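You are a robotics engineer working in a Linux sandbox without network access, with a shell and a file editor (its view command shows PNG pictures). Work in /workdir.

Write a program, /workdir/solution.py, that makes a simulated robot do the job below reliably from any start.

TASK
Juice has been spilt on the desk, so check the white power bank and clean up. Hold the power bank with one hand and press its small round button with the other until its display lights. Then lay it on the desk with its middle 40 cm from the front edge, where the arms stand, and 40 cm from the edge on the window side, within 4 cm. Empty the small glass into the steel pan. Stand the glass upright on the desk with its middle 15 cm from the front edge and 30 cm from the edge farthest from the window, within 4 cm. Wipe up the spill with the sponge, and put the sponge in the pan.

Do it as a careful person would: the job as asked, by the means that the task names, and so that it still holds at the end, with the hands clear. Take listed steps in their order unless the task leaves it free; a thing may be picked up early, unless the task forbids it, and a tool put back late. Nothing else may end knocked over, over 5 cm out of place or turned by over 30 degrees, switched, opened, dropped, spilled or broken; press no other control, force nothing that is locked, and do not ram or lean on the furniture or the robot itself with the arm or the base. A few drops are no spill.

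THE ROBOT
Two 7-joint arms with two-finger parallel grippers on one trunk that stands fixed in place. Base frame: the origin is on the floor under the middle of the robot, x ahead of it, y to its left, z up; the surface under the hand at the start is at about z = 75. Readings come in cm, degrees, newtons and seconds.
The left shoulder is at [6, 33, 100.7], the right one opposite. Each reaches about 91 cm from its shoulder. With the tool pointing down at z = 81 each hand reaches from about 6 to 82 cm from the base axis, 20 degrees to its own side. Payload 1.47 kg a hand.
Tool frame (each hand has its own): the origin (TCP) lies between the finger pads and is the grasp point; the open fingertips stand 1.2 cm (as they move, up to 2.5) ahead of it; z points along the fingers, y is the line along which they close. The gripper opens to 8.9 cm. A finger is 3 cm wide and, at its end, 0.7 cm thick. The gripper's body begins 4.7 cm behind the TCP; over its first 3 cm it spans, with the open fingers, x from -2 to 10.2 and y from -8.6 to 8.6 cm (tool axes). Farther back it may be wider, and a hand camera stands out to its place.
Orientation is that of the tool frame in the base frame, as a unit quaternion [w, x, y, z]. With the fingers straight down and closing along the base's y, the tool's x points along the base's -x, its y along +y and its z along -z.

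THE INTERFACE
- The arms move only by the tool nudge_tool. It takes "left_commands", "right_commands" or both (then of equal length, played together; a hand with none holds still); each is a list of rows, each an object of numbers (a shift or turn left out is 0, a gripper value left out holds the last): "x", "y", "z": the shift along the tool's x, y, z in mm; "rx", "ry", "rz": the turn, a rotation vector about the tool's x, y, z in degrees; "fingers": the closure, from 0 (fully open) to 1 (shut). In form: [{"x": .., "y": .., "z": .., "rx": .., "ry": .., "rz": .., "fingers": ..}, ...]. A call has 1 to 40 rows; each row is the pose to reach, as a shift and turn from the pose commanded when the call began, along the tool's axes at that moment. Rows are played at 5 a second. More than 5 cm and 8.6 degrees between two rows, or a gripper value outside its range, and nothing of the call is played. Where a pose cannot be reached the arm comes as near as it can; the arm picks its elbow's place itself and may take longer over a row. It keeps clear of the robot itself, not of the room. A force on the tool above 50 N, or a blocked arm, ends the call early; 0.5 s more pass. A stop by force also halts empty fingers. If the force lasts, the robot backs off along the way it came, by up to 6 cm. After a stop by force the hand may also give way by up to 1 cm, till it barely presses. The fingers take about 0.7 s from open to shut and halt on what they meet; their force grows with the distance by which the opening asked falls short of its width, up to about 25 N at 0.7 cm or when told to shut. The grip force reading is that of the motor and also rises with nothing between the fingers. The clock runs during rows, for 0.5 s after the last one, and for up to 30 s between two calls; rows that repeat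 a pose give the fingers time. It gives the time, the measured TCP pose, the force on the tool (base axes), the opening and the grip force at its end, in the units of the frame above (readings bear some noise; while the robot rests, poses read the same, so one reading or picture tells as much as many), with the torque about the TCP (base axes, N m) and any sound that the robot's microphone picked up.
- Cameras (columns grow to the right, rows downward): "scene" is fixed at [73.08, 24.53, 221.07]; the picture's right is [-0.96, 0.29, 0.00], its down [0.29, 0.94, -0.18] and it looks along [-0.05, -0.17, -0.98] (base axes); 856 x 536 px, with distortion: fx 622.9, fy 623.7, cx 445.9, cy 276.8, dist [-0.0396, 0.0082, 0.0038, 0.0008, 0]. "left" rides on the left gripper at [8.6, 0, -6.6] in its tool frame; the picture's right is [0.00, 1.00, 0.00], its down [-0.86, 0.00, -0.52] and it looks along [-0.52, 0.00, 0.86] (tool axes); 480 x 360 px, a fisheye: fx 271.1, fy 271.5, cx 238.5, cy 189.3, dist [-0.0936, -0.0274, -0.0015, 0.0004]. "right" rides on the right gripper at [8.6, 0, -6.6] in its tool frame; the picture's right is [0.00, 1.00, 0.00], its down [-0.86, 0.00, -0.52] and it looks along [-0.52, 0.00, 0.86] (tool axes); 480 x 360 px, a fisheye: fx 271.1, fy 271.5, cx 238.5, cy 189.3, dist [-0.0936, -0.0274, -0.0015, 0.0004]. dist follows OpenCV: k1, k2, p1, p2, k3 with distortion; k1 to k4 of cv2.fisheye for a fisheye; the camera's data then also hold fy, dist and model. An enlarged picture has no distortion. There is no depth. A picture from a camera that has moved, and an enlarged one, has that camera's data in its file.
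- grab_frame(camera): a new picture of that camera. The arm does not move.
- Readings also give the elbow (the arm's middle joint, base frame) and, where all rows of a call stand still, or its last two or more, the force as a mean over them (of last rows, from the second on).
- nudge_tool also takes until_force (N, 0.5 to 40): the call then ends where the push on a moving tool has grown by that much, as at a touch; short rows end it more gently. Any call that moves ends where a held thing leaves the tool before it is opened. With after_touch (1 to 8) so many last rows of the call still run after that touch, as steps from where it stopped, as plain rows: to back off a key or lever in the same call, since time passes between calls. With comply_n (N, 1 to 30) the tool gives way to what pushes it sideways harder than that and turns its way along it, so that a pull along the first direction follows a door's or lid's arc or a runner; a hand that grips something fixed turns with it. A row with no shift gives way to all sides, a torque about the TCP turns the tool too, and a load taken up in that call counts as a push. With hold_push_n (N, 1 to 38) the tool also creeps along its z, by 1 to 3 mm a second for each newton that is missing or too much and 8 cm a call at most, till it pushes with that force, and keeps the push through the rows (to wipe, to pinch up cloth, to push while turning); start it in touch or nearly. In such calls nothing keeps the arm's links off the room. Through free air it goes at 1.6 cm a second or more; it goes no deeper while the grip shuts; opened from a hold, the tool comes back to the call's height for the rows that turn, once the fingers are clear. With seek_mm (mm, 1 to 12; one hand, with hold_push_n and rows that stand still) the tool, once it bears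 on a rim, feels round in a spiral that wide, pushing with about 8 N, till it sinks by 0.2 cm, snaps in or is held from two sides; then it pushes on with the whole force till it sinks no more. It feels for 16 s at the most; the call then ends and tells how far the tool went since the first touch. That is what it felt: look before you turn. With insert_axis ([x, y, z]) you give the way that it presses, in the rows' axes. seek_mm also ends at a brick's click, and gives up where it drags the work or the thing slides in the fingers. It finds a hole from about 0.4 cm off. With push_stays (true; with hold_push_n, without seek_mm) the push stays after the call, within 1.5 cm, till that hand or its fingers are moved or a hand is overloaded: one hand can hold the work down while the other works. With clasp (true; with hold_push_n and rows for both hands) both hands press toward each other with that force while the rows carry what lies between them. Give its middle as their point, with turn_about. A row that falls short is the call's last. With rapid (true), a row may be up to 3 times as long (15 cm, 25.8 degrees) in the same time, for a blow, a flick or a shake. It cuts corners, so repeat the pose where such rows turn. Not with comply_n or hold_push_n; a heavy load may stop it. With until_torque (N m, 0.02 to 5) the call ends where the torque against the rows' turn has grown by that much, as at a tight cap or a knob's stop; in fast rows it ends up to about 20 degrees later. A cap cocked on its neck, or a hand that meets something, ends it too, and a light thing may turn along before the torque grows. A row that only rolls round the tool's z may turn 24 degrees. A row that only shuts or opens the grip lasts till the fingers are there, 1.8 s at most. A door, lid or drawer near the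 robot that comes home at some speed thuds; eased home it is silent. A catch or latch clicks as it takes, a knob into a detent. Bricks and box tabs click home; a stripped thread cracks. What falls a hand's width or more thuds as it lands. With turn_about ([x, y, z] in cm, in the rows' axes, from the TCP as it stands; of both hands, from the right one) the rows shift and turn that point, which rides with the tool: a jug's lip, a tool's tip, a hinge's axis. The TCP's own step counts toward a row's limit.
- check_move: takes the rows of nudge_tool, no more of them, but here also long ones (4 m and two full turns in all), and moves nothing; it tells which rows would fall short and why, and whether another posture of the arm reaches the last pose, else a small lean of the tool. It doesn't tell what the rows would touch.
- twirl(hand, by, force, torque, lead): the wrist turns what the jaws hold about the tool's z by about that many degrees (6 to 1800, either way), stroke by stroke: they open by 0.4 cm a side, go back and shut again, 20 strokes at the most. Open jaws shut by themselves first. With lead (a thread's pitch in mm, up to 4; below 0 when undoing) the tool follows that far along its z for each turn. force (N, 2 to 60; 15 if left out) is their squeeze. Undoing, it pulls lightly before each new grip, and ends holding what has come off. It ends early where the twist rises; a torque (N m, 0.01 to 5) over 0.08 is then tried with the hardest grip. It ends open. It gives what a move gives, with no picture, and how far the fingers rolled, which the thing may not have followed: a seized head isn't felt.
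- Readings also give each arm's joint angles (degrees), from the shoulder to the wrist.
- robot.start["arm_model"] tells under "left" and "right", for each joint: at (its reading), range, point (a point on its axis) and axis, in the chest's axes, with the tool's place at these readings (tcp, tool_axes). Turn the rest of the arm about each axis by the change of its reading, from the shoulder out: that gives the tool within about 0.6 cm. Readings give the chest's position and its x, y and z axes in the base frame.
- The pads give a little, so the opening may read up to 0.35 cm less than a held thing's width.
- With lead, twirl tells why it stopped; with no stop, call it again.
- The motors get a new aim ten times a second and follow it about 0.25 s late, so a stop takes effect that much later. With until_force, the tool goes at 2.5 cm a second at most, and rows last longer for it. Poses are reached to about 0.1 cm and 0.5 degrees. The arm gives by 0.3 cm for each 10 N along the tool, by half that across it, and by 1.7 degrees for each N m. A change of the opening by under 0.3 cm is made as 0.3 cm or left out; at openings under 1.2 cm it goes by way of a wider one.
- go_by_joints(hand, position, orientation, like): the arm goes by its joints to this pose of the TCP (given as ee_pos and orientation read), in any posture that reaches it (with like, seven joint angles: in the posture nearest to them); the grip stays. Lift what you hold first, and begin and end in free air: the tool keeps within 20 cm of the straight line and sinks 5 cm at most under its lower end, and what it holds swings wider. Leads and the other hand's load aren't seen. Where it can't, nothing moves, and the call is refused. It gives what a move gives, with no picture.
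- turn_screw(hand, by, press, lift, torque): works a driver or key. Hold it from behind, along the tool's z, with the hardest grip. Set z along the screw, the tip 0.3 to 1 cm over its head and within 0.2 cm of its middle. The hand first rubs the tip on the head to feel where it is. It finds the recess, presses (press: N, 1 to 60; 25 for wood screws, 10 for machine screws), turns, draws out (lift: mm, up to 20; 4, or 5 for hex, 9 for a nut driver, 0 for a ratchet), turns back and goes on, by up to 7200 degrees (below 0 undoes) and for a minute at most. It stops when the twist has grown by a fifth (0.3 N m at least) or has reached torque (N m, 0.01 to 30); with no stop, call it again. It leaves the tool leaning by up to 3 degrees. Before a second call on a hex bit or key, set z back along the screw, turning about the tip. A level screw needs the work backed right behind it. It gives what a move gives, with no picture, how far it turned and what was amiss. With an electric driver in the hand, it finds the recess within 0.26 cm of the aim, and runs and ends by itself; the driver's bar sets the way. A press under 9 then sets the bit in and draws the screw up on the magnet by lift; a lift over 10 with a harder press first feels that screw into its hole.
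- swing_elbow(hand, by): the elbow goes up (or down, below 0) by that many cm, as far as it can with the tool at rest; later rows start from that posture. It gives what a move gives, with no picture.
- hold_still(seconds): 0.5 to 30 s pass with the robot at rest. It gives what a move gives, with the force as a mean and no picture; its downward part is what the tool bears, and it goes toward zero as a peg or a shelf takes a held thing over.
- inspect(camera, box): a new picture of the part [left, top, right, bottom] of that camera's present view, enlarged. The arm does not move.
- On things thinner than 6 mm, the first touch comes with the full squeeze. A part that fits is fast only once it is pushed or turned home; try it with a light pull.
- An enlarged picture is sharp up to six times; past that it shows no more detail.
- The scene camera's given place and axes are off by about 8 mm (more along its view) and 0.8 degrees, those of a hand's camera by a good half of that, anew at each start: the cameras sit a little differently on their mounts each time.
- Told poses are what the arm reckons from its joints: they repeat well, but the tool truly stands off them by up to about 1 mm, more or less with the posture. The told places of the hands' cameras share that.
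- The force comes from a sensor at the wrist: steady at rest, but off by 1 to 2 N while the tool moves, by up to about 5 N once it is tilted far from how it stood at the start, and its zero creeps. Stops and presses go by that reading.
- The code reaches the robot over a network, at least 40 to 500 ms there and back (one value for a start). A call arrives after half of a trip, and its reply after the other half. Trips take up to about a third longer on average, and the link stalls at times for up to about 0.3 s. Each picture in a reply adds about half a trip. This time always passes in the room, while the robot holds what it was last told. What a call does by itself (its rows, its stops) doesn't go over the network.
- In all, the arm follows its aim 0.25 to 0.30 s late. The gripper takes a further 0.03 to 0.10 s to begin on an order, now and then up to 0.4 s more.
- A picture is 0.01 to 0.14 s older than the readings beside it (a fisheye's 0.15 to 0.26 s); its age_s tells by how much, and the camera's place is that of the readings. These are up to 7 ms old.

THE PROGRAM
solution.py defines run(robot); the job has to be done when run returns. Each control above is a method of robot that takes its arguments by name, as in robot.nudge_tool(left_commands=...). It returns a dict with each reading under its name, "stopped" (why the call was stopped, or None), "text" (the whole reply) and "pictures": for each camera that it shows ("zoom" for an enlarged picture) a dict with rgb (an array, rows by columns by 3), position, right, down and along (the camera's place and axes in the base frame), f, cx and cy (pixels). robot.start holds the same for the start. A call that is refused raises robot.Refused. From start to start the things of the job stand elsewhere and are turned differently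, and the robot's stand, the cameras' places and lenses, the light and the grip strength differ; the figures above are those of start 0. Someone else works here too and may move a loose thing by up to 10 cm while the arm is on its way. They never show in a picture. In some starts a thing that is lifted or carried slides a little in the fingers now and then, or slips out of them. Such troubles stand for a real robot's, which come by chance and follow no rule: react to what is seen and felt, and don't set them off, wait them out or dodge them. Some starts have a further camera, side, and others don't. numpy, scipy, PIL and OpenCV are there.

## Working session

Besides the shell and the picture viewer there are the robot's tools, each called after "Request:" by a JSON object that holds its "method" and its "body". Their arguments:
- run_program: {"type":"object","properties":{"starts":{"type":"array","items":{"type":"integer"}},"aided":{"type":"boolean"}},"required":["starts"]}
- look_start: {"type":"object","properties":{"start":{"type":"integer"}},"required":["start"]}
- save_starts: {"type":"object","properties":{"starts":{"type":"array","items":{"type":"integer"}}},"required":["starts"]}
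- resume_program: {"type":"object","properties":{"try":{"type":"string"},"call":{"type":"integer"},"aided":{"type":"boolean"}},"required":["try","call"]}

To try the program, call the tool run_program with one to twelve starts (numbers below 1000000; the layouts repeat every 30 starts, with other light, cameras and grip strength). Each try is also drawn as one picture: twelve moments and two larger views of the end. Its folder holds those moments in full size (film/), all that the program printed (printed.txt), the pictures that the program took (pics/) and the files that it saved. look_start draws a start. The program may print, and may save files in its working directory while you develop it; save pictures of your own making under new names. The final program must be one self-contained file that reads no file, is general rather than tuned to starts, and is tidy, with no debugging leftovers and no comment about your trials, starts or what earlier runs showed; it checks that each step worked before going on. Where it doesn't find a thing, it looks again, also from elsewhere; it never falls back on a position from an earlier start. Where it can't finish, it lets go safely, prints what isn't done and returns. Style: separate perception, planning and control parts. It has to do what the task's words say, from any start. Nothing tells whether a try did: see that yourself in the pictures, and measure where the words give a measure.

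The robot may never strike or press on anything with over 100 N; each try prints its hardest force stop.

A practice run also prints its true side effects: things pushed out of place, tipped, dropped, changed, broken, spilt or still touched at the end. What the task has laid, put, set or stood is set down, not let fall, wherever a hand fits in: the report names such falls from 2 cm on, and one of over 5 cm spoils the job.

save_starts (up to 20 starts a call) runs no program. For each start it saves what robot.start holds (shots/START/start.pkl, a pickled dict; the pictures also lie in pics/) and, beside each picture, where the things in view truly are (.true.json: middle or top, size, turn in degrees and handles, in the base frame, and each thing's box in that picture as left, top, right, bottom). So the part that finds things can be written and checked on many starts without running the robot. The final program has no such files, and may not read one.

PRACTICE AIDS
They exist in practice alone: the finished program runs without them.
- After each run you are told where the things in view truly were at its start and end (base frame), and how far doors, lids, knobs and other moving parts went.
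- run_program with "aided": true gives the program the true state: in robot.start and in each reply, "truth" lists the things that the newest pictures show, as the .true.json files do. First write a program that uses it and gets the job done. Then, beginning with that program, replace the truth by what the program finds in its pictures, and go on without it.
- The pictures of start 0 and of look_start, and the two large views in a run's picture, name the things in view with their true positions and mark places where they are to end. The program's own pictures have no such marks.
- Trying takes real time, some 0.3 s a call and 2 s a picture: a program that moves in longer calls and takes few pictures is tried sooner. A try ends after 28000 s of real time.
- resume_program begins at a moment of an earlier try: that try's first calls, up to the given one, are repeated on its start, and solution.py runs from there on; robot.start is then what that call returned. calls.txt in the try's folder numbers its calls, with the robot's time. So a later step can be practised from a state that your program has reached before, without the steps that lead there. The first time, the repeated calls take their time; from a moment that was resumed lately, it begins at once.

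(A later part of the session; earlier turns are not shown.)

```bash
cd /workdir; md5sum solution.py dev/solution_final_candidate3.py; diff -r /tmp/src_038 dev/src; ls; wc -l dev/src/*.py
```

```text
e267a9566a18d4e4cce7614e88d1262d  solution.py
e267a9566a18d4e4cce7614e88d1262d  dev/solution_final_candidate3.py
diff -r /tmp/src_038/c_plan.py dev/src/c_plan.py
47c47
<                                    (42.0, 0.1, 3.8), (52.0, 0.7, 3.9))]
---
>                                    (42.0, 0.1, 3.8), (52.0, 0.7, 3.9), (62.0, 0.7, 3.9))]
408c408
<         for turn, pitch, short in product(range(-88, 89, 22), (0.0, -10.0, -4.0, 4.0, 10.0, 20.0),
---
>         for turn, pitch, short in product(range(-88, 89, 22), (0, -4, 4, -10, 10, -14, 20),
419c419,420
<                 cost = abs(turn) / 90 + abs(pitch) / 12 + short + rises[1] ** 3
---
>                 dry_by = rises[0] - SPONGE_SIZE[0] / 2 * np.sin(np.radians(abs(pitch))) - 0.8
>                 cost = abs(turn) / 90 + abs(pitch) / 12 + short + rises[1] ** 3 + 5 * max(0, dry_by)
__pycache__
dev
pics
runs
shots
solution.py
start0
  332 dev/src/a_base.py
  463 dev/src/b_eyes.py
  435 dev/src/c_plan.py
  111 dev/src/d_ctrl.py
  435 dev/src/e_job.py
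 1776 total
```

```bash
cd /workdir/dev; cat src/c_plan.py
```

```text
# ======================================================================================
# Planning: grips and manoeuvres are proposed, rehearsed with the whole arm and ranked
# ======================================================================================

# The options of a manoeuvre have their own key tool poses. They share the fingers' opening
# and what may be touched. A route is a feasible option with its first and last posture;
# that of a carry also has the key poses that lead up to it, after a swing of the elbow or not.
Option = namedtuple("Option", "cost keys note", defaults=(None,))
Manoeuvre = namedtuple("Manoeuvre", "options gap touches", defaults=(FULL_GAP, ()))
Route = namedtuple("Route", "cost keys note start end swing lead", defaults=((),))

HOVER = 9.0             # above a grasp, where the hand looks once more
LIFT = 4.0              # above the desk, where carrying begins and ends
WALL_GAP = 4.5          # beyond the desk's side edges there may be a wall
STAND_OFF = 8.0         # short of the pan, where the load does not hide it
PRESS_HOVER = 6.0
SPONGE_GAP = 4.2
STOW_GAPS = (6.7, 7.3, FULL_GAP)        # the first just lets the sponge go, deep in the pan
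RIM_ROOM = 0.82         # between the fingers and the pan, which a touch would tip


def make_grip(back, height, camera_side, tilt):
    return frame([-back, 0.0, height], hand_axes(camera_side, tilt))


def pressing_grips():
    """(cost, grip) across the bank, the hand leaning away from the button."""
    return [(0.0, make_grip(2.0, 2.75, 0.0, 54.0)), (0.3, make_grip(2.0, 2.7, 180.0, -28.0)),
            (0.6, make_grip(2.5, 2.75, 0.0, 46.0)), (1.0, make_grip(2.5, 2.65, 180.0, -20.0))]


def pouring_grips():
    """(cost, grip) round the glass, from behind and above so that the mouth stays free."""
    return [((58 - tilt) / 8, make_grip(0.4, 4.95, 0.0, tilt)) for tilt in (58.0, 50.0, 42.0)]


def plain_grips(name):
    """(cost, grip) just to move a thing. Slanted grips reach farther."""
    if name == "glass":
        return pouring_grips() + [(3.0, make_grip(0.0, 5.2, 0.0, 20.0))]
    if name == "bank":
        return [(abs(tilt) / 40, make_grip(0.0, 2.7 if tilt else 2.4, side, tilt))
                for side in (0.0, 180.0) for tilt in (0.0, -20.0, 20.0, 35.0, 50.0)]
    return [(tilt / 30, level_frame([0.0, 0.0], side, -DESK_Z) @ make_grip(back, up, 0.0, tilt))
            for side in (0.0, 180.0)
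            for tilt, back, up in ((0.0, 0.0, 3.3), (18.0, 0.1, 3.5), (30.0, 0.1, 3.7),
                                   (42.0, 0.1, 3.8), (52.0, 0.7, 3.9), (62.0, 0.7, 3.9))]


def sphere_gap(part, obstacle):
    """The least distance between two sets of spheres, for each posture."""
    (centres, radii), (others, other_radii) = part, obstacle
    squares = ((centres ** 2).sum(-1)[:, :, None] + (others ** 2).sum(-1)[:, None]
               - 2 * centres @ others.transpose(0, 2, 1))
    return (np.sqrt(np.maximum(squares, 0)) - radii[:, None] - other_radii).min((1, 2))


def first(routes, what):
    for route in routes:
        return route
    raise Setback(f"found no way to {what}")


class Planner:
    """Finds routes for one arm while the other one stands still."""

    BATCH = 24
    # The room that each part needs, and that it would like to have.
    ROOM = {"upper arm": (2.0, 6.0), "forearm": (1.5, 5.0), "wrist": (1.0, 4.5),
            "hand": (0.45, 3.0), "fingers": (0.3, 2.0), "load": (0.4, 2.5)}

    def __init__(self, body, scene):
        self.body, self.scene = body, scene

    # ---- clearance ------------------------------------------------------------------

    def _from_things(self, points, touches):
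        """Distance to the things on the desk. If the pan's floor may be touched, only its
        wall and handle count."""
        distance = np.full(points.shape[:-1], np.inf)
        for name, thing in self.scene.lying().items():
            if name in touches:
                continue
            own = (points - thing.frame[:3, 3]) @ thing.frame[:3, :3]
            for x, length, width, radius, height in PRISMS[name]:
                along, across = np.abs(own[..., 0] - x) - length, np.abs(own[..., 1]) - width
                flat = prism_distance(along, across) - radius
                if name == "pan" and x == 0 and "pan floor" in touches:
                    flat, height = np.abs(flat + 0.3), height - 0.6
                distance = np.minimum(distance, prism_distance(flat, own[..., 2] - height))
        return distance

    def _room(self, hand, postures, gap, touches, hold, beside):
        """For each part and posture: the room to firm things, and to low clutter."""
        scene, models = self.scene, self.body.models
        parts = models[hand].spheres(postures, gap, hold)
        its_hold = scene.held[other(hand)]
        partner = models[other(hand)].spheres(
            self.body.posture(other(hand)) if beside is None else beside,
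            self.body.gap(other(hand)), None if its_hold and its_hold.name in touches else its_hold)
        partner = (np.concatenate([centres for centres, _ in partner.values()], 1),
                   np.concatenate([radii for _, radii in partner.values()]))
        firm, soft = {}, {}
        for name, (centres, radii) in parts.items():
            spared = ("spill",) if name != "load" else ("pan",) * ("pan floor" in touches)
            distance = self._from_things(centres, touches + spared)
            if name not in ("fingers", "load"):
                distance = np.minimum(distance, centres[..., 2] - DESK_Z + 0.5)
            if scene.desk:
                distance = np.minimum(distance, scene.desk.inset(centres)[1] + WALL_GAP)
            low = np.full_like(distance, np.inf)
            if scene.clutter:
                low, tall = scene.clutter.distances(centres)
                distance = np.minimum(distance, tall)
            if name != "upper arm":
                for model in models.values():
                    off = centres - model.shoulder
                    column = prism_distance(np.hypot(off[..., 0], off[..., 1]) - 7.0, off[..., 2])
                    distance = np.minimum(distance, column)
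            firm[name] = np.minimum((distance - radii).min(1), sphere_gap(parts[name], partner))
            if name in ("hand", "fingers", "load"):
                for link in ("upper arm", "forearm"):
                    firm[name] = np.minimum(firm[name], sphere_gap(parts[name], parts[link]) + 1)
            soft[name] = (low - radii).min(1)
        return firm, soft

    def _risk(self, hand, tracks, gap, touches=(), hold=None, beside=None, underway=True):
        """A cost for each run of postures; it is infinite where something is hit. An arm
        that is under way may leave a tight place."""
        count, length = tracks.shape[:2]
        firm, soft = self._room(hand, tracks.reshape(-1, 7), gap, touches, hold, beside)
        risk = np.zeros(count)
        for name, room in firm.items():
            (needed, wanted), room = self.ROOM[name], room.reshape(count, length)
            needed = np.minimum(needed, room[:, 0] - 0.05 if underway else np.inf)
            blocked = (room.min(1) < needed) | (room[:, -1] < 0)
            risk += np.where(blocked, np.inf, 6 * np.maximum(0, 1 - room.min(1) / wanted) ** 2)
            risk += 0.6 * np.maximum(0, 1.5 - soft[name].reshape(count, length).min(1))
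        limits = self.body.models[hand].limits
        spare = np.degrees(np.minimum(tracks - limits[:, 0], limits[:, 1] - tracks).min(2))
        cramped = spare.min(1) < np.minimum(7.0, spare[:, 0] - 0.5 if underway else np.inf)
        return risk + np.where(cramped, np.inf, 3 * np.maximum(0, 1 - spare.min(1) / 30) ** 2)

    # ---- rehearsal ------------------------------------------------------------------

    def _rehearse(self, hand, manoeuvre, given, hold, beside):
        """The best feasible route for each option and bend of the wrist."""
        model, options = self.body.models[hand], manoeuvre.options
        paths = [densify(option.keys, 3.5, 10.0) for option in options]
        length = max(map(len, paths))
        paths = np.array([path + path[-1:] * (length - len(path)) for path in paths])
        if given is None:
            starts = model.postures_for(paths[:, 0])
            costs = 0.25 * np.abs(starts - self.body.posture(hand)).max(-1)
        else:
            starts = np.tile(given, (len(options), 1, 1, 1))
            costs = np.tile(0.7 * np.arange(len(given)), (len(options), 1, 1))
        owner, bend, variant = np.indices(costs.shape).reshape(3, -1)
        alive, tracks = np.arange(len(owner)), np.zeros((len(owner), length, 7))
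        postures = starts.reshape(-1, 7)
        for index in range(length):
            postures, miss = model.solve(paths[owner[alive], index], postures, 3)
            tracks[alive, index] = postures
            alive, postures = alive[miss < 0.25], postures[miss < 0.25]
            if not len(alive):
                return []
        tracks = tracks[alive]
        haste = np.abs(np.diff(tracks, axis=1, prepend=tracks[:, :1])).max((1, 2))
        elbows = sum(model.elbow_out(model.forward(tracks[:, end])[1])[0] ** 2 for end in (0, -1))
        costs = (costs.ravel()[alive] + 8 * np.maximum(0, haste - 0.25) + elbows / 500
                 + self._risk(hand, tracks, manoeuvre.gap, manoeuvre.touches, hold, beside,
                              underway=given is not None))
        routes = {}
        for rank in np.argsort(costs)[:np.isfinite(costs).sum()]:
            index = alive[rank]
            option, swing = options[owner[index]], given is not None and variant[index] > 0
            routes.setdefault((owner[index], bend[index]), Route(
                option.cost + costs[rank], option.keys, option.note, *tracks[rank, [0, -1]], swing))
        return list(routes.values())

    def routes(self, hand, manoeuvre, hold=None, given=None, beside=None):
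        """Feasible routes, about the best first. They begin in any posture, or in one of the
        given ones; the other arm stands as it does, or in the posture beside."""
        shoulder = self.body.models[hand].shoulder
        options = sorted((option for option in manoeuvre.options if all(
            np.linalg.norm(key[:3, 3] - 22 * key[:3, 2] - shoulder) < 76
            for key in option.keys)), key=lambda option: option.cost)
        found = []
        while options:
            batch, options = manoeuvre._replace(options=options[:self.BATCH]), options[self.BATCH:]
            found += self._rehearse(hand, batch, given, hold, beside)
            found.sort(key=lambda route: route.cost)
            while found and (not options or found[0].cost < options[0].cost + 2.0):
                yield found.pop(0)

    def carries(self, hand, manoeuvre, after=None, may_swing=True):
        """Routes that carry the load into the manoeuvre, from where it is now or from where
        it is lifted to after a grasp."""
        here, posture, hold = self.body.pose(hand), self.body.posture(hand), self.scene.held[hand]
        if after:
            here, hold = shifted(after.keys[-1], LIFT * UP), after.note[0]
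            posture = self.body.models[hand].solve(here[None], after.end[None], 4)[0][0]
            manoeuvre = manoeuvre._replace(touches=manoeuvre.touches + (hold.name,))
        given = [posture] + [self.body.models[hand].elbow_raised(posture)] * may_swing
        workable = self.routes(hand, manoeuvre, hold)
        for _ in range(6):
            options = [Option(route.cost + cost, lead + route.keys, (len(lead), route.note))
                       for route in islice(workable, 12)
                       for cost, lead in self._leads(here, route.keys[0])]
            for route in self.routes(hand, manoeuvre._replace(options=options), hold, given):
                count, note = route.note
                lead, keys = route.keys[:count + 1], route.keys[count:]
                yield route._replace(lead=lead, keys=keys, note=note)

    def is_feasible(self, hand, manoeuvre, keys):
        """Whether the load can go on through these poses from how the arm really stands."""
        onward = manoeuvre._replace(options=[Option(0.0, [self.body.pose(hand)] + keys)])
        return any(self.routes(hand, onward, self.scene.held[hand], [self.body.posture(hand)]))

    @staticmethod
    def _leads(here, entry):
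        """(cost, key poses) up, across and down, at some heights and either way round."""
        half_turns = (0.0, 180.0) if np.linalg.norm(turn_between(here, entry)) > 90 else (0.0,)
        low, high = sorted([here[2, 3], entry[2, 3]])
        heights = {max(high, low + rise) for rise in (0, 4.5, 9)}
        for height, half_turn in product(heights, half_turns):
            ends = [shifted(pose, (height - pose[2, 3]) * UP) for pose in (here, entry)]
            middle = blend(*ends, [0.5])[0]
            middle[:3, :3] = level_frame([0, 0], half_turn)[:3, :3] @ middle[:3, :3]
            yield (height - high) / 12 + half_turn / 180, [here, ends[0], middle, ends[1]]

    def pick(self, hand, name, grips, onward):
        """The best grasp after which the manoeuvre onward(hand, grip) can be done, or None."""
        best, grasp = None, self.grasp(name, self.scene.things[name], grips)
        for route in islice(self.routes(hand, grasp), 10):
            if best and route.cost + 1.5 > best.cost:
                break
            sequel = next(self.carries(hand, onward(hand, route.note[0].grip), after=route), None)
            if sequel and (not best or route.cost + sequel.cost < best.cost):
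                best = route._replace(cost=route.cost + sequel.cost)
        return best

    def _leg_costs(self, hand, begins, ends):
        """The costs of going joint by joint from each of some postures to its end."""
        tracks = np.linspace(*np.broadcast_arrays(begins, ends), 18, axis=1)
        heights = self.body.models[hand].forward(tracks.reshape(-1, 7))[0][:, 2, 3].reshape(-1, 18)
        sag = np.minimum(heights[:, [0, -1]].min(1), DESK_Z + 16) - heights.min(1)
        return (self._risk(hand, tracks, self.body.gap(hand)) + 0.5 * np.maximum(sag, 0)
                + 0.4 + 0.1 * np.abs(tracks[:, -1] - tracks[:, 0]).max(1))

    def way(self, hand, goal):
        """Postures by which the empty hand gets to the goal posture, the cheapest chain
        over a few plain stops or else over many scattered ones."""
        model, ends = self.body.models[hand], np.array([self.body.posture(hand), goal])
        tools = model.forward(ends)[0]
        tools[:, 2, 3] = np.maximum(tools[:, 2, 3], DESK_Z + 27)
        folded = np.radians([0.0, -35.0, 0.0, 120.0, 0.0, 90.0, 0.0])
        stops = np.vstack([ends, model.solve(tools, ends, 12)[0], folded])
        scatter = np.random.default_rng(0)
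        for count in (0, 14, 20):
            mixes = scatter.dirichlet([0.5] * 5, (count, 7))
            extra = (mixes * stops[:5].T).sum(2) + scatter.normal(0.0, 0.2, (count, 7))
            extra = extra.clip(model.limits[:, 0] + 0.3, model.limits[:, 1] - 0.3)
            stops = np.vstack([stops, extra])
            legs = np.array([self._leg_costs(hand, stop, stops) for stop in stops])
            before = dijkstra(legs, indices=0, return_predecessors=True)[1]
            if before[1] >= 0:
                chain = [1]
                while before[chain[0]]:
                    chain.insert(0, before[chain[0]])
                return stops[chain]
        raise Setback(f"the {hand} arm has no free way")

    # ---- manoeuvres -----------------------------------------------------------------

    def _bearing(self, hand, xy):
        return azimuth(xy[:2] - self.body.models[hand].shoulder[:2])

    def rest(self, hand):
        below = self.body.models[hand].shoulder * [1, 1, 0] + (DESK_Z + 33) * UP
        return Manoeuvre([
            Option(abs(turn) / 20, [frame(below + 27 * heading(turn), hand_axes(turn))])
            for turn in (0.0, -15.0, 15.0, -30.0, 30.0)])

    def view(self, hand, xy, distance, above_middle=8.0):
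        """The camera sees that place so many degrees above the middle of its picture."""
        options = []
        for turn, slant in product((0.0, -25.0, 25.0, -55.0, 55.0), (0.0, 12.0, 24.0, 36.0, 48.0)):
            side = self._bearing(hand, xy) + turn
            axes = hand_axes(side, CAMERA_SLANT - above_middle + slant)
            camera = (np.append(xy, DESK_Z) + distance * np.cos(np.radians(slant)) * UP
                      - distance * np.sin(np.radians(slant)) * heading(side))
            pose = frame(camera - axes @ CAMERA_AT, axes)
            options.append(Option(abs(turn) / 50 + slant / 10, [pose]))
        return Manoeuvre(options)

    @staticmethod
    def grasp(name, thing, grips):
        """Straight down round a thing. The note is the hold and how it is turned on it."""
        options = []
        for (cost, grip), turn in product(grips, range(0, 360, 15) if name == "glass" else [0]):
            pose = level_frame(thing.xy, thing.yaw + turn) @ grip
            keys = [shifted(pose, HOVER * UP), pose]
            options.append(Option(cost, keys, (Hold(name, grip), turn)))
        return Manoeuvre(options, touches=(name,))

    @staticmethod
    def _lay(grip, spots):
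        """Straight down onto the desk, at one of the spots (cost, xy, yaw); it is the note."""
        return Manoeuvre([
            Option(cost, [level_frame(xy, yaw, up) @ grip for up in (LIFT, 0)], Thing(xy, yaw))
            for cost, xy, yaw in spots])

    def lay_at_goal(self, name, grip):
        misses = [np.zeros(2)] + [2.0 * heading(angle)[:2] for angle in range(0, 360, 60)]
        return self._lay(grip, [(2.5 * np.linalg.norm(miss), self.scene.desk.goal(name) + miss, yaw)
                                for miss, yaw in product(misses, range(0, 360, 15))])

    def lay_aside(self, hand, grip, near):
        """Within easy reach, and else as near to that place as may be."""
        shoulder, spots = self.body.models[hand].shoulder, []
        for reach, angle in product((42.0, 50.0, 58.0), range(-48, 49, 12)):
            xy = (shoulder + reach * heading(angle))[:2]
            if min(self.scene.desk.inset(xy)) > 10:
                spots += [(np.linalg.norm(xy - near[:2]) / 12, xy, angle + turn)
                          for turn in range(0, 360, 45)]
        return self._lay(grip, spots)

    def present(self, hand, grip):
        """The bank is held above dry desk with its button toward the other hand."""
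        toward = np.sign(self.body.models[other(hand)].shoulder[1])
        spill, options = self.scene.things.get("spill"), []
        for x, y, turn, height in product((40.0, 46.0, 52.0, 58.0), (-2.0, -10.0, -18.0, -26.0),
                                          (50.0, 70.0, 90.0, 115.0), (LIFT, LIFT + 8)):
            cost = abs(x - 48) / 12 + abs(y + 10) / 12 + abs(turn - 80) / 40 + (height - LIFT) / 3
            bank = level_frame([x, toward * y], toward * turn, height)
            if spill:
                cost += min(2.0, max(0.0, 13.0 - spill.distance(bank[:, 3])) / 3)
            options.append(Option(cost, [bank @ grip]))
        return Manoeuvre(options, BANK_SIZE[1])

    @staticmethod
    def press_pose(bank, turn, lean):
        """The shut fingers' lowest edge on the button, the hand leaning off the bank's end."""
        axes = bank[:3, :3] @ hand_axes(turn, -lean)
        return frame(transform(bank, BUTTON) - axes @ [1.2, 0.0, fingertip(0.0)], axes)

    def press(self, bank):
        options = []
        for turn, lean in product((0.0, -20.0, 20.0, -45.0, 45.0), (12.0, 20.0)):
            pose = self.press_pose(bank, turn, lean)
            options.append(Option(abs(turn) / 40 + (lean - 12) / 10,
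                                  [shifted(pose, PRESS_HOVER * UP), pose], (turn, lean)))
        return Manoeuvre(options, 0.0, ("bank",))

    @staticmethod
    def _pour_keys(grip, pan, side, roll, short, height):
        """The glass comes from where the pan shows beyond it, and rolls over its lip, which
        stays above the pan and sinks meanwhile."""
        tilt, in_hand = np.degrees(np.arctan2(grip[2, 0], -grip[2, 2])), np.linalg.inv(grip)
        last_tilt = 108.0 - 0.58 * tilt
        keys = []
        for share in np.linspace(0.0, 1.0, 9):
            axes, probe = (hand_axes(side, tilt + (last_tilt - tilt) * part, roll * part)
                           for part in (share, max(share, 0.1)))
            mouth = probe @ in_hand[:3, 2]
            outward = heading(azimuth(mouth))
            downhill = outward * mouth[2] - UP * (outward @ mouth)
            lip = transform(in_hand, GLASS_HEIGHT * UP) + GLASS_RADIUS * probe.T @ downhill
            above = PAN_HEIGHT + height + 5.0 * (1 - share) ** 1.5
            aim = np.append(pan.xy, DESK_Z + above) - 1.5 * outward - short * heading(side)
            keys.append(frame(aim - axes @ lip, axes))
        return [shifted(keys[0], -STAND_OFF * heading(side))] + keys

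    def pour(self, hand, grip):
        pan, options = self.scene.things["pan"], []
        for turn, roll, short, height in product(range(-90, 91, 15), (-128.0, 128.0), (0.0, 1.8),
                                                 (5.0, 7.0)):
            side = self._bearing(hand, pan.xy) + turn
            options.append(Option(abs(turn) / 60 + 1.2 * short + 0.5 * (height - 5),
                                  self._pour_keys(grip, pan, side, roll, short, height)))
        return Manoeuvre(options, 2 * GLASS_RADIUS)

    def wipe(self, _hand, grip):
        """To and fro across the spill, the sponge's broad side ahead, in three lanes."""
        spill, options = self.scene.things["spill"], []
        for yaw, (back, forth) in product(range(0, 360, 20), ((7, 7), (7, 3), (3, 7), (4, 4))):
            strokes = [(0.0, 0.0), (0.0, forth), (-1.5, -back), (-1.5, forth), (1.5, -back),
                       (1.5, forth), (0.0, -back), (0.0, 0.0)]
            keys = [level_frame(transform(level_frame(spill.xy, yaw), [x, y, 0.0]), yaw) @ grip
                    for x, y in strokes]
            options.append(Option((14 - back - forth) / 3, [shifted(keys[0], LIFT * UP)] + keys))
        return Manoeuvre(options, SPONGE_GAP, ("spill",))

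    def _least_rise(self, pose, gap):
        """How far above this pose in the pan the fingers, that far apart, stay clear of it."""
        fingers, rises = np.array(finger_spheres(gap)), np.arange(0.4, 4.3, 0.1)
        centres = transform(pose, fingers[:, :3]) + rises[:, None, None] * UP
        room = self._from_things(centres, ("sponge", "spill", "pan floor")) - fingers[:, 3]
        return min(rises[room.min(1) > RIM_ROOM], default=None)

    def stow(self, hand, grip):
        """The sponge comes from where the pan shows beyond it, and goes down into the pan
        as far as the opened hand fits in. The note has the hand's lowest pose while it is
        shut, and at each of the STOW_GAPS."""
        pan, options = self.scene.things["pan"], []
        own_side, middle = azimuth(grip[:3, 1]) + 90, SPONGE_SIZE[2] / 2 * UP
        for turn, pitch, short in product(range(-88, 89, 22), (0, -4, 4, -10, 10, -14, 20),
                                          (0.0, 0.4, 0.8)):
            side = self._bearing(hand, pan.xy) + turn
            axes = hand_axes(side, pitch) @ hand_axes(own_side).T
            centre = np.append(pan.xy, DESK_Z + PAN_FLOOR) + middle - short * heading(side)
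            bottom = frame(centre - axes @ middle, axes) @ grip
            rises = [self._least_rise(bottom, gap) for gap in (SPONGE_GAP, *STOW_GAPS)]
            if all(rises):
                lowest = [shifted(bottom, rise * UP) for rise in rises]
                above = shifted(bottom, (PAN_HEIGHT + 2.5) * UP)
                keys = [shifted(above, 3.5 * UP - STAND_OFF * heading(side)), above, lowest[1]]
                dry_by = rises[0] - SPONGE_SIZE[0] / 2 * np.sin(np.radians(abs(pitch))) - 0.8
                cost = abs(turn) / 90 + abs(pitch) / 12 + short + rises[1] ** 3 + 5 * max(0, dry_by)
                options.append(Option(cost, keys, lowest))
        return Manoeuvre(options, STOW_GAPS[0], ("spill", "pan floor"))

    def stowing_grips(self, hand):
        """The sponge's grips with which it can be put into the pan, with the cost of that."""
        grips = plain_grips("sponge")
        half, rated = len(grips) // 2, []
        for (cost, grip), (_, reversed_grip) in zip(grips[:half], grips[half:]):
            manoeuvre = self.stow(hand, grip)
            manoeuvre = manoeuvre._replace(touches=manoeuvre.touches + ("sponge",))
            for route in islice(self.routes(hand, manoeuvre, Hold("sponge", grip)), 1):
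                rated += [(cost + route.cost, grip), (cost + route.cost, reversed_grip)]
        return rated
```

```bash
cd /workdir/dev; cat src/e_job.py
```

```text
# ======================================================================================
# The job
# ======================================================================================

class Job:
    """The steps of the task, each with its checks, and the skills that they share."""

    TRIES = 8

    def __init__(self, robot):
        self.body, self.scene = Body(robot), Scene()
        self.planner, self.eyes = Planner(self.body, self.scene), Eyes(self.body, self.scene)
        self.lit = self.poured = self.spill_seen = self.wiped = False

    # ---- getting about --------------------------------------------------------------

    def travel(self, hand, route):
        """Takes the empty hand to the start of a route."""
        *vias, goal = self.planner.way(hand, route.start)
        for posture in vias:
            self.go(hand, posture)
        self.go(hand, goal, route.keys[0])

    def go(self, hand, posture, target=None, longest=100.0):
        """A long joint move is made in parts, which keeps it to the rehearsed line. After a
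        refusal, the rest is tried in shorter ones."""
        start = self.body.posture(hand)
        parts = int(np.ceil(np.abs(posture - start).max() / np.radians(longest)))
        try:
            for between in np.linspace(start, posture, parts + 1)[1:-1]:
                self.body.go(hand, between)
            self.body.go(hand, posture, target)
        except Refusal:
            if longest < 40:
                raise
            self.go(hand, posture, target, longest / 2)

    def park(self, hand):
        route = first(self.planner.routes(hand, self.planner.rest(hand)), f"rest the {hand} arm")
        if np.abs(route.start - self.body.posture(hand)).max() > 0.1:
            self.travel(hand, route)

    def carry(self, hand, manoeuvre, what, suits=bool):
        """Takes the load to the start of a manoeuvre, and gives the route for the rest."""
        def agreed(route):
            return route.swing or self.body.can_follow(hand, route.lead[1:] + route.keys[1:])

        may_swing = True
        for _ in range(self.TRIES):
            routes = filter(suits, self.planner.carries(hand, manoeuvre, may_swing=may_swing))
            route = first(filter(agreed, islice(routes, 8)), what)
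            if route.swing:
                self.body.raise_elbow(hand)
            elif self.lead_in(hand, manoeuvre, route):
                return route
            may_swing = not route.swing
        raise Setback(f"kept losing the way to {what}")

    def lead_in(self, hand, manoeuvre, route):
        """Follows a route's lead in stages. False once the arm has strayed from the plan."""
        poses = densify(route.lead, 2.45, 5.9)[1:]
        while poses:
            stage, poses = poses[:10], poses[10:]
            self.body.follow(hand, stage)
            self.check_hold(hand)
            if not self.planner.is_feasible(hand, manoeuvre, poses + route.keys[1:]):
                return False
        return True

    def hands_for(self, *places):
        """Both hands, first the one that has these places in easier reach."""
        return sorted(HANDS, key=lambda hand: max(
            np.linalg.norm(place - self.body.models[hand].shoulder[:2]) for place in places))

    # ---- looking --------------------------------------------------------------------

    def view(self, hand):
        return self.eyes.view(hand, self.body.picture(hand))

    def look_at(self, hand, xy, distance):
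        routes = self.planner.routes(hand, self.planner.view(hand, xy, distance))
        self.travel(hand, first(routes, "look at the desk"))
        return self.view(hand)

    def survey(self):
        """Looks over the desk with both hands, and from more places if something is missed."""
        views = [self.view(hand) for hand in HANDS]
        for ahead, aside in ((53.0, 0.8), (68.0, 0.5), (48.0, 0.2), (60.0, 1.0)):
            for hand in HANDS:
                place = np.array([ahead, aside * self.body.models[hand].shoulder[1]])
                views.append(self.look_at(hand, place, 46.0))
                self.park(hand)
            if self.eyes.survey(views):
                return
        if not self.scene.desk:
            raise Setback("the desk's edges were not found")

    def locate(self, hand, name):
        """Finds a thing with this empty hand's camera, where it was or else anywhere, and
        gives the close view of it."""
        self.park(other(hand))
        for distance in (30.0, 44.0) * (name in self.scene.things):
            view = self.look_at(hand, self.scene.things[name].xy, distance)
            if self.eyes.sees(view, name):
                return view
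        for x, y in product((52.0, 72.0), (0.2, 0.9, -0.5)):
            place = np.array([x, y * self.body.models[hand].shoulder[1]])
            if self.eyes.search(self.look_at(hand, place, 44.0), name):
                view = self.look_at(hand, self.scene.things[name].xy, 30.0)
                if self.eyes.sees(view, name):
                    return view
        raise Setback(f"the {name} was not found")

    def inspect(self, name):
        """A close view of a thing, by the nearer hand or else by the other."""
        thing = self.scene.things.get(name)
        hand = self.hands_for(thing.xy)[0] if thing else HANDS[0]
        try:
            return self.locate(hand, name)
        except Setback as setback:
            print(f"Looking with the other hand: {setback}.")
            return self.locate(other(hand), name)

    # ---- picking up and putting down ------------------------------------------------

    def is_holding(self, hand):
        name, gap = self.scene.held[hand].name, self.body.gap(hand)
        width = {"bank": BANK_SIZE[1], "glass": 2 * GLASS_RADIUS - 0.3, "sponge": SPONGE_GAP}[name]
        return self.body.grip_force(hand) > 2.5 and abs(gap - width) < 1.0

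    def check_hold(self, hand):
        if not self.is_holding(hand):
            raise Setback(f"the {self.scene.held[hand].name} is not in the {hand} hand")

    def take(self, hand, route):
        """Goes down round a thing, looking on the way, and lifts it. False if it has moved."""
        hold, turn = route.note
        planned = self.scene.things[hold.name]
        if self.body.gap(hand) < FULL_GAP - 0.3:
            self.body.set_gap(hand, FULL_GAP)
        self.travel(hand, route)
        for height, lower in ((HOVER, 5.0), (5.0, 0.0)):
            seen = self.eyes.sees(self.view(hand), hold.name)
            thing = self.scene.things[hold.name]
            grasp = level_frame(thing.xy, thing.yaw + turn) @ hold.grip
            moved = thing.distance(planned.xy) > 1.5 or abs(wrap(thing.yaw - planned.yaw)) > 12
            if seen and not moved:
                self.body.follow(hand, [shifted(grasp, height * UP)])
                if not self.body.feel(hand, shifted(grasp, lower * UP), 6.0, 0.5):
                    continue
            self.body.follow(hand, route.keys[:1])
            return False
        self.body.set_gap(hand, SPONGE_GAP if hold.name == "sponge" else 0.0, rows=6)
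        self.scene.held[hand] = hold
        self.check_hold(hand)
        self.body.rise(hand, LIFT, step=0.8)
        self.check_hold(hand)
        return True

    def fetch(self, name, hands, grips, onward):
        """One of the hands picks a thing up by one of the grips(hand), for the manoeuvre
        onward(hand, grip). If it lies too awkwardly, it is first laid within easy reach."""
        def aside(hand, grip):
            return self.planner.lay_aside(hand, grip, self.scene.things[name].xy)

        for hand in hands:
            may_shift = True
            for _ in range(self.TRIES):
                self.locate(hand, name)
                wanted = grips(hand)
                direct = self.planner.pick(hand, name, wanted, onward)
                route = direct or (wanted and may_shift
                                   and self.planner.pick(hand, name, plain_grips(name), aside))
                if not route:
                    break
                if self.take(hand, route):
                    if direct:
                        return hand
                    self.lay_ready(hand, wanted)
                    may_shift = False
        raise Setback(f"the {name} could not be picked up")

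    def lay_ready(self, hand, grips):
        """Lays the load down where it is easily taken by one of these grips."""
        name, grip = self.scene.held[hand]
        least = min(cost for cost, _ in grips)

        def handy(route):
            grasps = self.planner.routes(hand, self.planner.grasp(name, route.note, grips))
            return any(grasp.cost < least + 2.0 for grasp in islice(grasps, 1))

        self.lay(hand, self.planner.lay_aside(hand, grip, self.body.pose(hand)[:2, 3]), handy)

    def lay(self, hand, manoeuvre, suits=bool):
        """Sets the load down by touch, lets go and rises."""
        name = self.scene.held[hand].name
        down = self.carry(hand, manoeuvre, f"put the {name} down", suits).keys[-1]
        self.body.feel(hand, shifted(down, -0.8 * UP), 3.0, 0.15)
        if self.body.pose(hand)[2, 3] > down[2, 3] + 2.2:
            raise Setback(f"something is in the way under the {name}")
        self.let_go(hand)

    def let_go(self, hand):
        name, left = self.scene.held[hand].name, self.eyes.load_pose(hand)
        self.body.set_gap(hand, FULL_GAP, rows=8)
        self.scene.held[hand] = None
        self.scene.things[name] = Thing(left[:2, 3], azimuth(left[:3, 0]))
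        self.body.rise(hand, HOVER, step=1.0)

    def lay_at_goal(self, hand):
        self.lay(hand, self.planner.lay_at_goal(*self.scene.held[hand]))

    def settle(self, name):
        """Sees that a thing is at its goal, or else brings it there; gives the view of it."""
        goal = self.scene.desk.goal(name)
        for _ in range(3):
            view = self.inspect(name)
            if self.scene.things[name].distance(goal) < 2.7:
                return view
            self.lay_at_goal(self.fetch(
                name, self.hands_for(goal, self.scene.things[name].xy), lambda _: plain_grips(name),
                lambda _, grip: self.planner.lay_at_goal(name, grip)))
        raise Setback(f"the {name} is not where it should be")

    # ---- the power bank -------------------------------------------------------------

    def check_bank(self):
        if not self.lit:
            hand = self.fetch("bank", self.hands_for(self.scene.desk.goal("bank")),
                              lambda _: pressing_grips(), self.planner.present)
            self.light_display(hand)
            self.lay_at_goal(hand)
        self.settle("bank")

    def light_display(self, holder):
        presser, grip = other(holder), self.scene.held[holder].grip

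        def pressable(route):
            press = self.planner.press(route.keys[-1] @ np.linalg.inv(grip))
            return any(self.planner.routes(presser, press, beside=route.end))

        self.carry(holder, self.planner.present(holder, grip), "hold the bank up", pressable)
        self.body.set_gap(presser, 0.0)
        press = self.planner.press(self.eyes.load_pose(holder))
        route = first(self.planner.routes(presser, press), "reach the button")
        self.travel(presser, route)
        asides = ((0.0, 0.0), (-0.5, 0.0), (0.5, 0.0), (0.0, 0.6), (0.0, -0.6))
        for aside, force in [(asides[0], 2.5), *product(asides, [4.0])]:
            self.check_hold(holder)
            self.press_button(holder, route.note, aside, force)
            if self.lit:
                break
        self.park(presser)
        self.body.set_gap(presser, FULL_GAP)
        if not self.lit:
            raise Setback("the display did not light")

    def press_button(self, holder, manner, aside, force):
        """One gentle press, that far aside of where the button is seen."""
        presser = other(holder)
        if not self.eyes.refine_hold(self.view(presser), holder):
            raise Setback("the bank was not seen in the hand")
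        bank = self.eyes.load_pose(holder)
        pose = self.planner.press_pose(shifted(bank, bank[:3, :2] @ aside), *manner)
        self.body.follow(presser, [shifted(pose, PRESS_HOVER * UP), shifted(pose, 1.5 * UP)], 1.0)
        self.body.feel(presser, shifted(pose, -1.2 * UP), force, 0.08)
        self.body.wait(1.5)
        self.body.follow(presser, [shifted(pose, 1.5 * UP)], 0.5)
        self.lit = self.eyes.display_is_lit(self.view(presser), holder)
        self.body.follow(presser, [shifted(pose, PRESS_HOVER * UP)])

    # ---- the glass ------------------------------------------------------------------

    def empty_glass(self):
        if not self.poured:
            self.inspect("pan")
            hand = self.fetch("glass", self.hands_for(self.scene.desk.goal("glass")),
                              lambda _: pouring_grips(), self.planner.pour)
            self.pour(hand)
            self.lay_at_goal(hand)
        self.poured = self.eyes.glass_is_empty(self.settle("glass"))
        if not self.poured:
            raise Setback("there is still juice in the glass")

    def bring_to_pan(self, hand, manoeuvre, tolerance):
        """Carries the load to the start of manoeuvre(hand, grip), till the pan is seen there."""
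        for _ in range(self.TRIES):
            pan = self.scene.things["pan"]
            route = self.carry(hand, manoeuvre(hand, self.scene.held[hand].grip), "reach the pan")
            if not self.eyes.sees(self.view(hand), "pan"):
                raise Setback("the pan was not seen beyond the hand")
            if self.scene.things["pan"].distance(pan.xy) < tolerance:
                return route
        raise Setback("the pan did not stay in its place")

    def pour(self, hand):
        _, upright, *tipping = self.bring_to_pan(hand, self.planner.pour, 1.0).keys
        self.body.follow(hand, [upright], step=1.6)
        self.check_hold(hand)
        self.body.follow(hand, tipping, step=1.0, turn=3.3)
        self.body.wait(2.0)
        self.poured = True
        self.body.follow(hand, tipping[-2::-1] + [upright], step=1.5, turn=5.5)
        self.check_hold(hand)

    # ---- the spill ------------------------------------------------------------------

    def clean_up(self):
        if self.eyes.sponge_is_in_pan(self.inspect("pan")) and self.wiped:
            return
        if not self.spill_seen:
            self.inspect("spill")
            self.spill_seen = True
        hand = self.fetch("sponge", self.hands_for(self.scene.things["pan"].xy),
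                          self.planner.stowing_grips,
                          self.planner.stow if self.wiped else self.planner.wipe)
        if not self.wiped:
            self.wipe(hand)
        self.stow_sponge(hand)
        if not self.eyes.sponge_is_in_pan(self.inspect("pan")):
            raise Setback("the sponge is not in the pan")

    def wipe(self, hand):
        for _ in range(3):
            manoeuvre = self.planner.wipe(hand, self.scene.held[hand].grip)
            _, begin, *strokes = self.carry(hand, manoeuvre, "wipe the spill").keys
            depth = self.bear_down(hand, begin)
            self.body.follow(hand, [shifted(key, -depth * UP) for key in strokes], step=1.2)
            self.body.rise(hand, LIFT + depth)
            self.check_hold(hand)
            view = self.planner.view(hand, self.scene.things["spill"].xy, 30.0, above_middle=23.0)
            self.carry(hand, view, "look at the wiped place")
            self.wiped = self.eyes.is_clean(self.view(hand))
            if self.wiped:
                del self.scene.things["spill"]
                return
        raise Setback("the spill is still there")

    def bear_down(self, hand, pose):
        """Presses the sponge on the desk; gives how far below that pose the hand then is."""
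        free = self.body.upward_force(hand)
        self.body.feel(hand, shifted(pose, -0.3 * UP), 2.5, 0.2)
        for _ in range(3):
            missing = 6.5 - (self.body.upward_force(hand) - free)
            height = max(self.body.pose(hand)[2, 3] - missing / 9, pose[2, 3] - 0.35)
            if missing > 1.0:
                self.body.follow(hand, [shifted(pose, (height - pose[2, 3]) * UP)], step=0.2)
        if self.body.upward_force(hand) - free < 2.0:
            raise Setback("the sponge does not bear on the desk")
        return pose[2, 3] - self.body.pose(hand)[2, 3]

    def stow_sponge(self, hand):
        """Dips the sponge to soak up the juice, which would else splash, and lets it go."""
        route = self.bring_to_pan(hand, self.planner.stow, 0.2)
        _, above, inside = route.keys
        dipped, *lowest = route.note
        self.body.follow(hand, [above])
        self.body.feel(hand, dipped, 2.5, 0.25)
        if self.body.pose(hand)[2, 3] > inside[2, 3] + 1.0:
            raise Setback("the sponge did not go into the pan")
        self.body.wait(4.0)
        self.shed_sponge(hand, lowest)
        self.let_go(hand)

    def shed_sponge(self, hand, lowest):
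        """Opens as soon as the pan leaves room, and sees that the foam has not caught on
        the fingertips before the hand goes higher."""
        for _ in range(3):
            for gap, pose in zip(STOW_GAPS, lowest):
                self.body.rise(hand, max(0.0, pose[2, 3] - self.body.pose(hand)[2, 3]), step=0.3)
                self.body.set_gap(hand, gap, rows=8)
            before = self.view(hand)
            self.body.rise(hand, 2.0, step=0.5)
            if not self.eyes.sponge_came_along(before, self.view(hand), hand):
                return
            self.body.rise(hand, -2.0, step=0.5)
        raise Setback("the sponge clings to the fingers")

    # ---- all of it ------------------------------------------------------------------

    def recover(self):
        """Puts down what is still held and brings the hands to rest."""
        for hand in sorted(HANDS, key=lambda hand: bool(self.scene.held[hand])):
            try:
                hold = self.scene.held[hand]
                if hold and self.is_holding(hand):
                    self.body.rise(hand, max(1.0, DESK_Z + LIFT - self.eyes.load_pose(hand)[2, 3]))
                    here = self.body.pose(hand)[:2, 3]
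                    self.lay(hand, self.planner.lay_aside(hand, hold.grip, here))
                elif hold:
                    self.let_go(hand)
                elif self.body.pose(hand)[2, 3] < DESK_Z + 12:
                    self.body.rise(hand, 6.0)
                self.park(hand)
            except Setback as setback:
                print(f"While clearing up: {setback}.")
                if self.scene.held[hand]:
                    self.set_down_here(hand)

    def set_down_here(self, hand):
        """The last resort: lowers the load straight down till it bears, and lets go."""
        try:
            height = self.eyes.load_pose(hand)[2, 3] - DESK_Z
            self.body.feel(hand, shifted(self.body.pose(hand), -(height + 0.8) * UP), 3.0, 0.25)
            self.let_go(hand)
        except Setback as setback:
            print(f"While setting down: {setback}.")

    def attempt(self, step, tries):
        """Does a step, anew after each setback; True once it has worked."""
        for _ in range(tries):
            try:
                step()
                return True
            except Setback as setback:
                print(f"Setback: {setback}.")
                self.recover()
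        return False

    def do(self):
        """Does the steps in their order, then checks that each of them still holds."""
        steps = {"checking the power bank and laying it down": self.check_bank,
                 "emptying the glass and standing it": self.empty_glass,
                 "wiping up and putting the sponge in the pan": self.clean_up}
        undone = list(steps)
        if self.attempt(self.survey, 3):
            for step in steps.values():
                self.attempt(step, 12)
            undone = [what for what, step in steps.items() if not self.attempt(step, 2)]
        self.recover()
        print(f"Not done: {'; '.join(undone)}." if undone else "The job is done.")


def run(robot):
    Job(robot).do()
```

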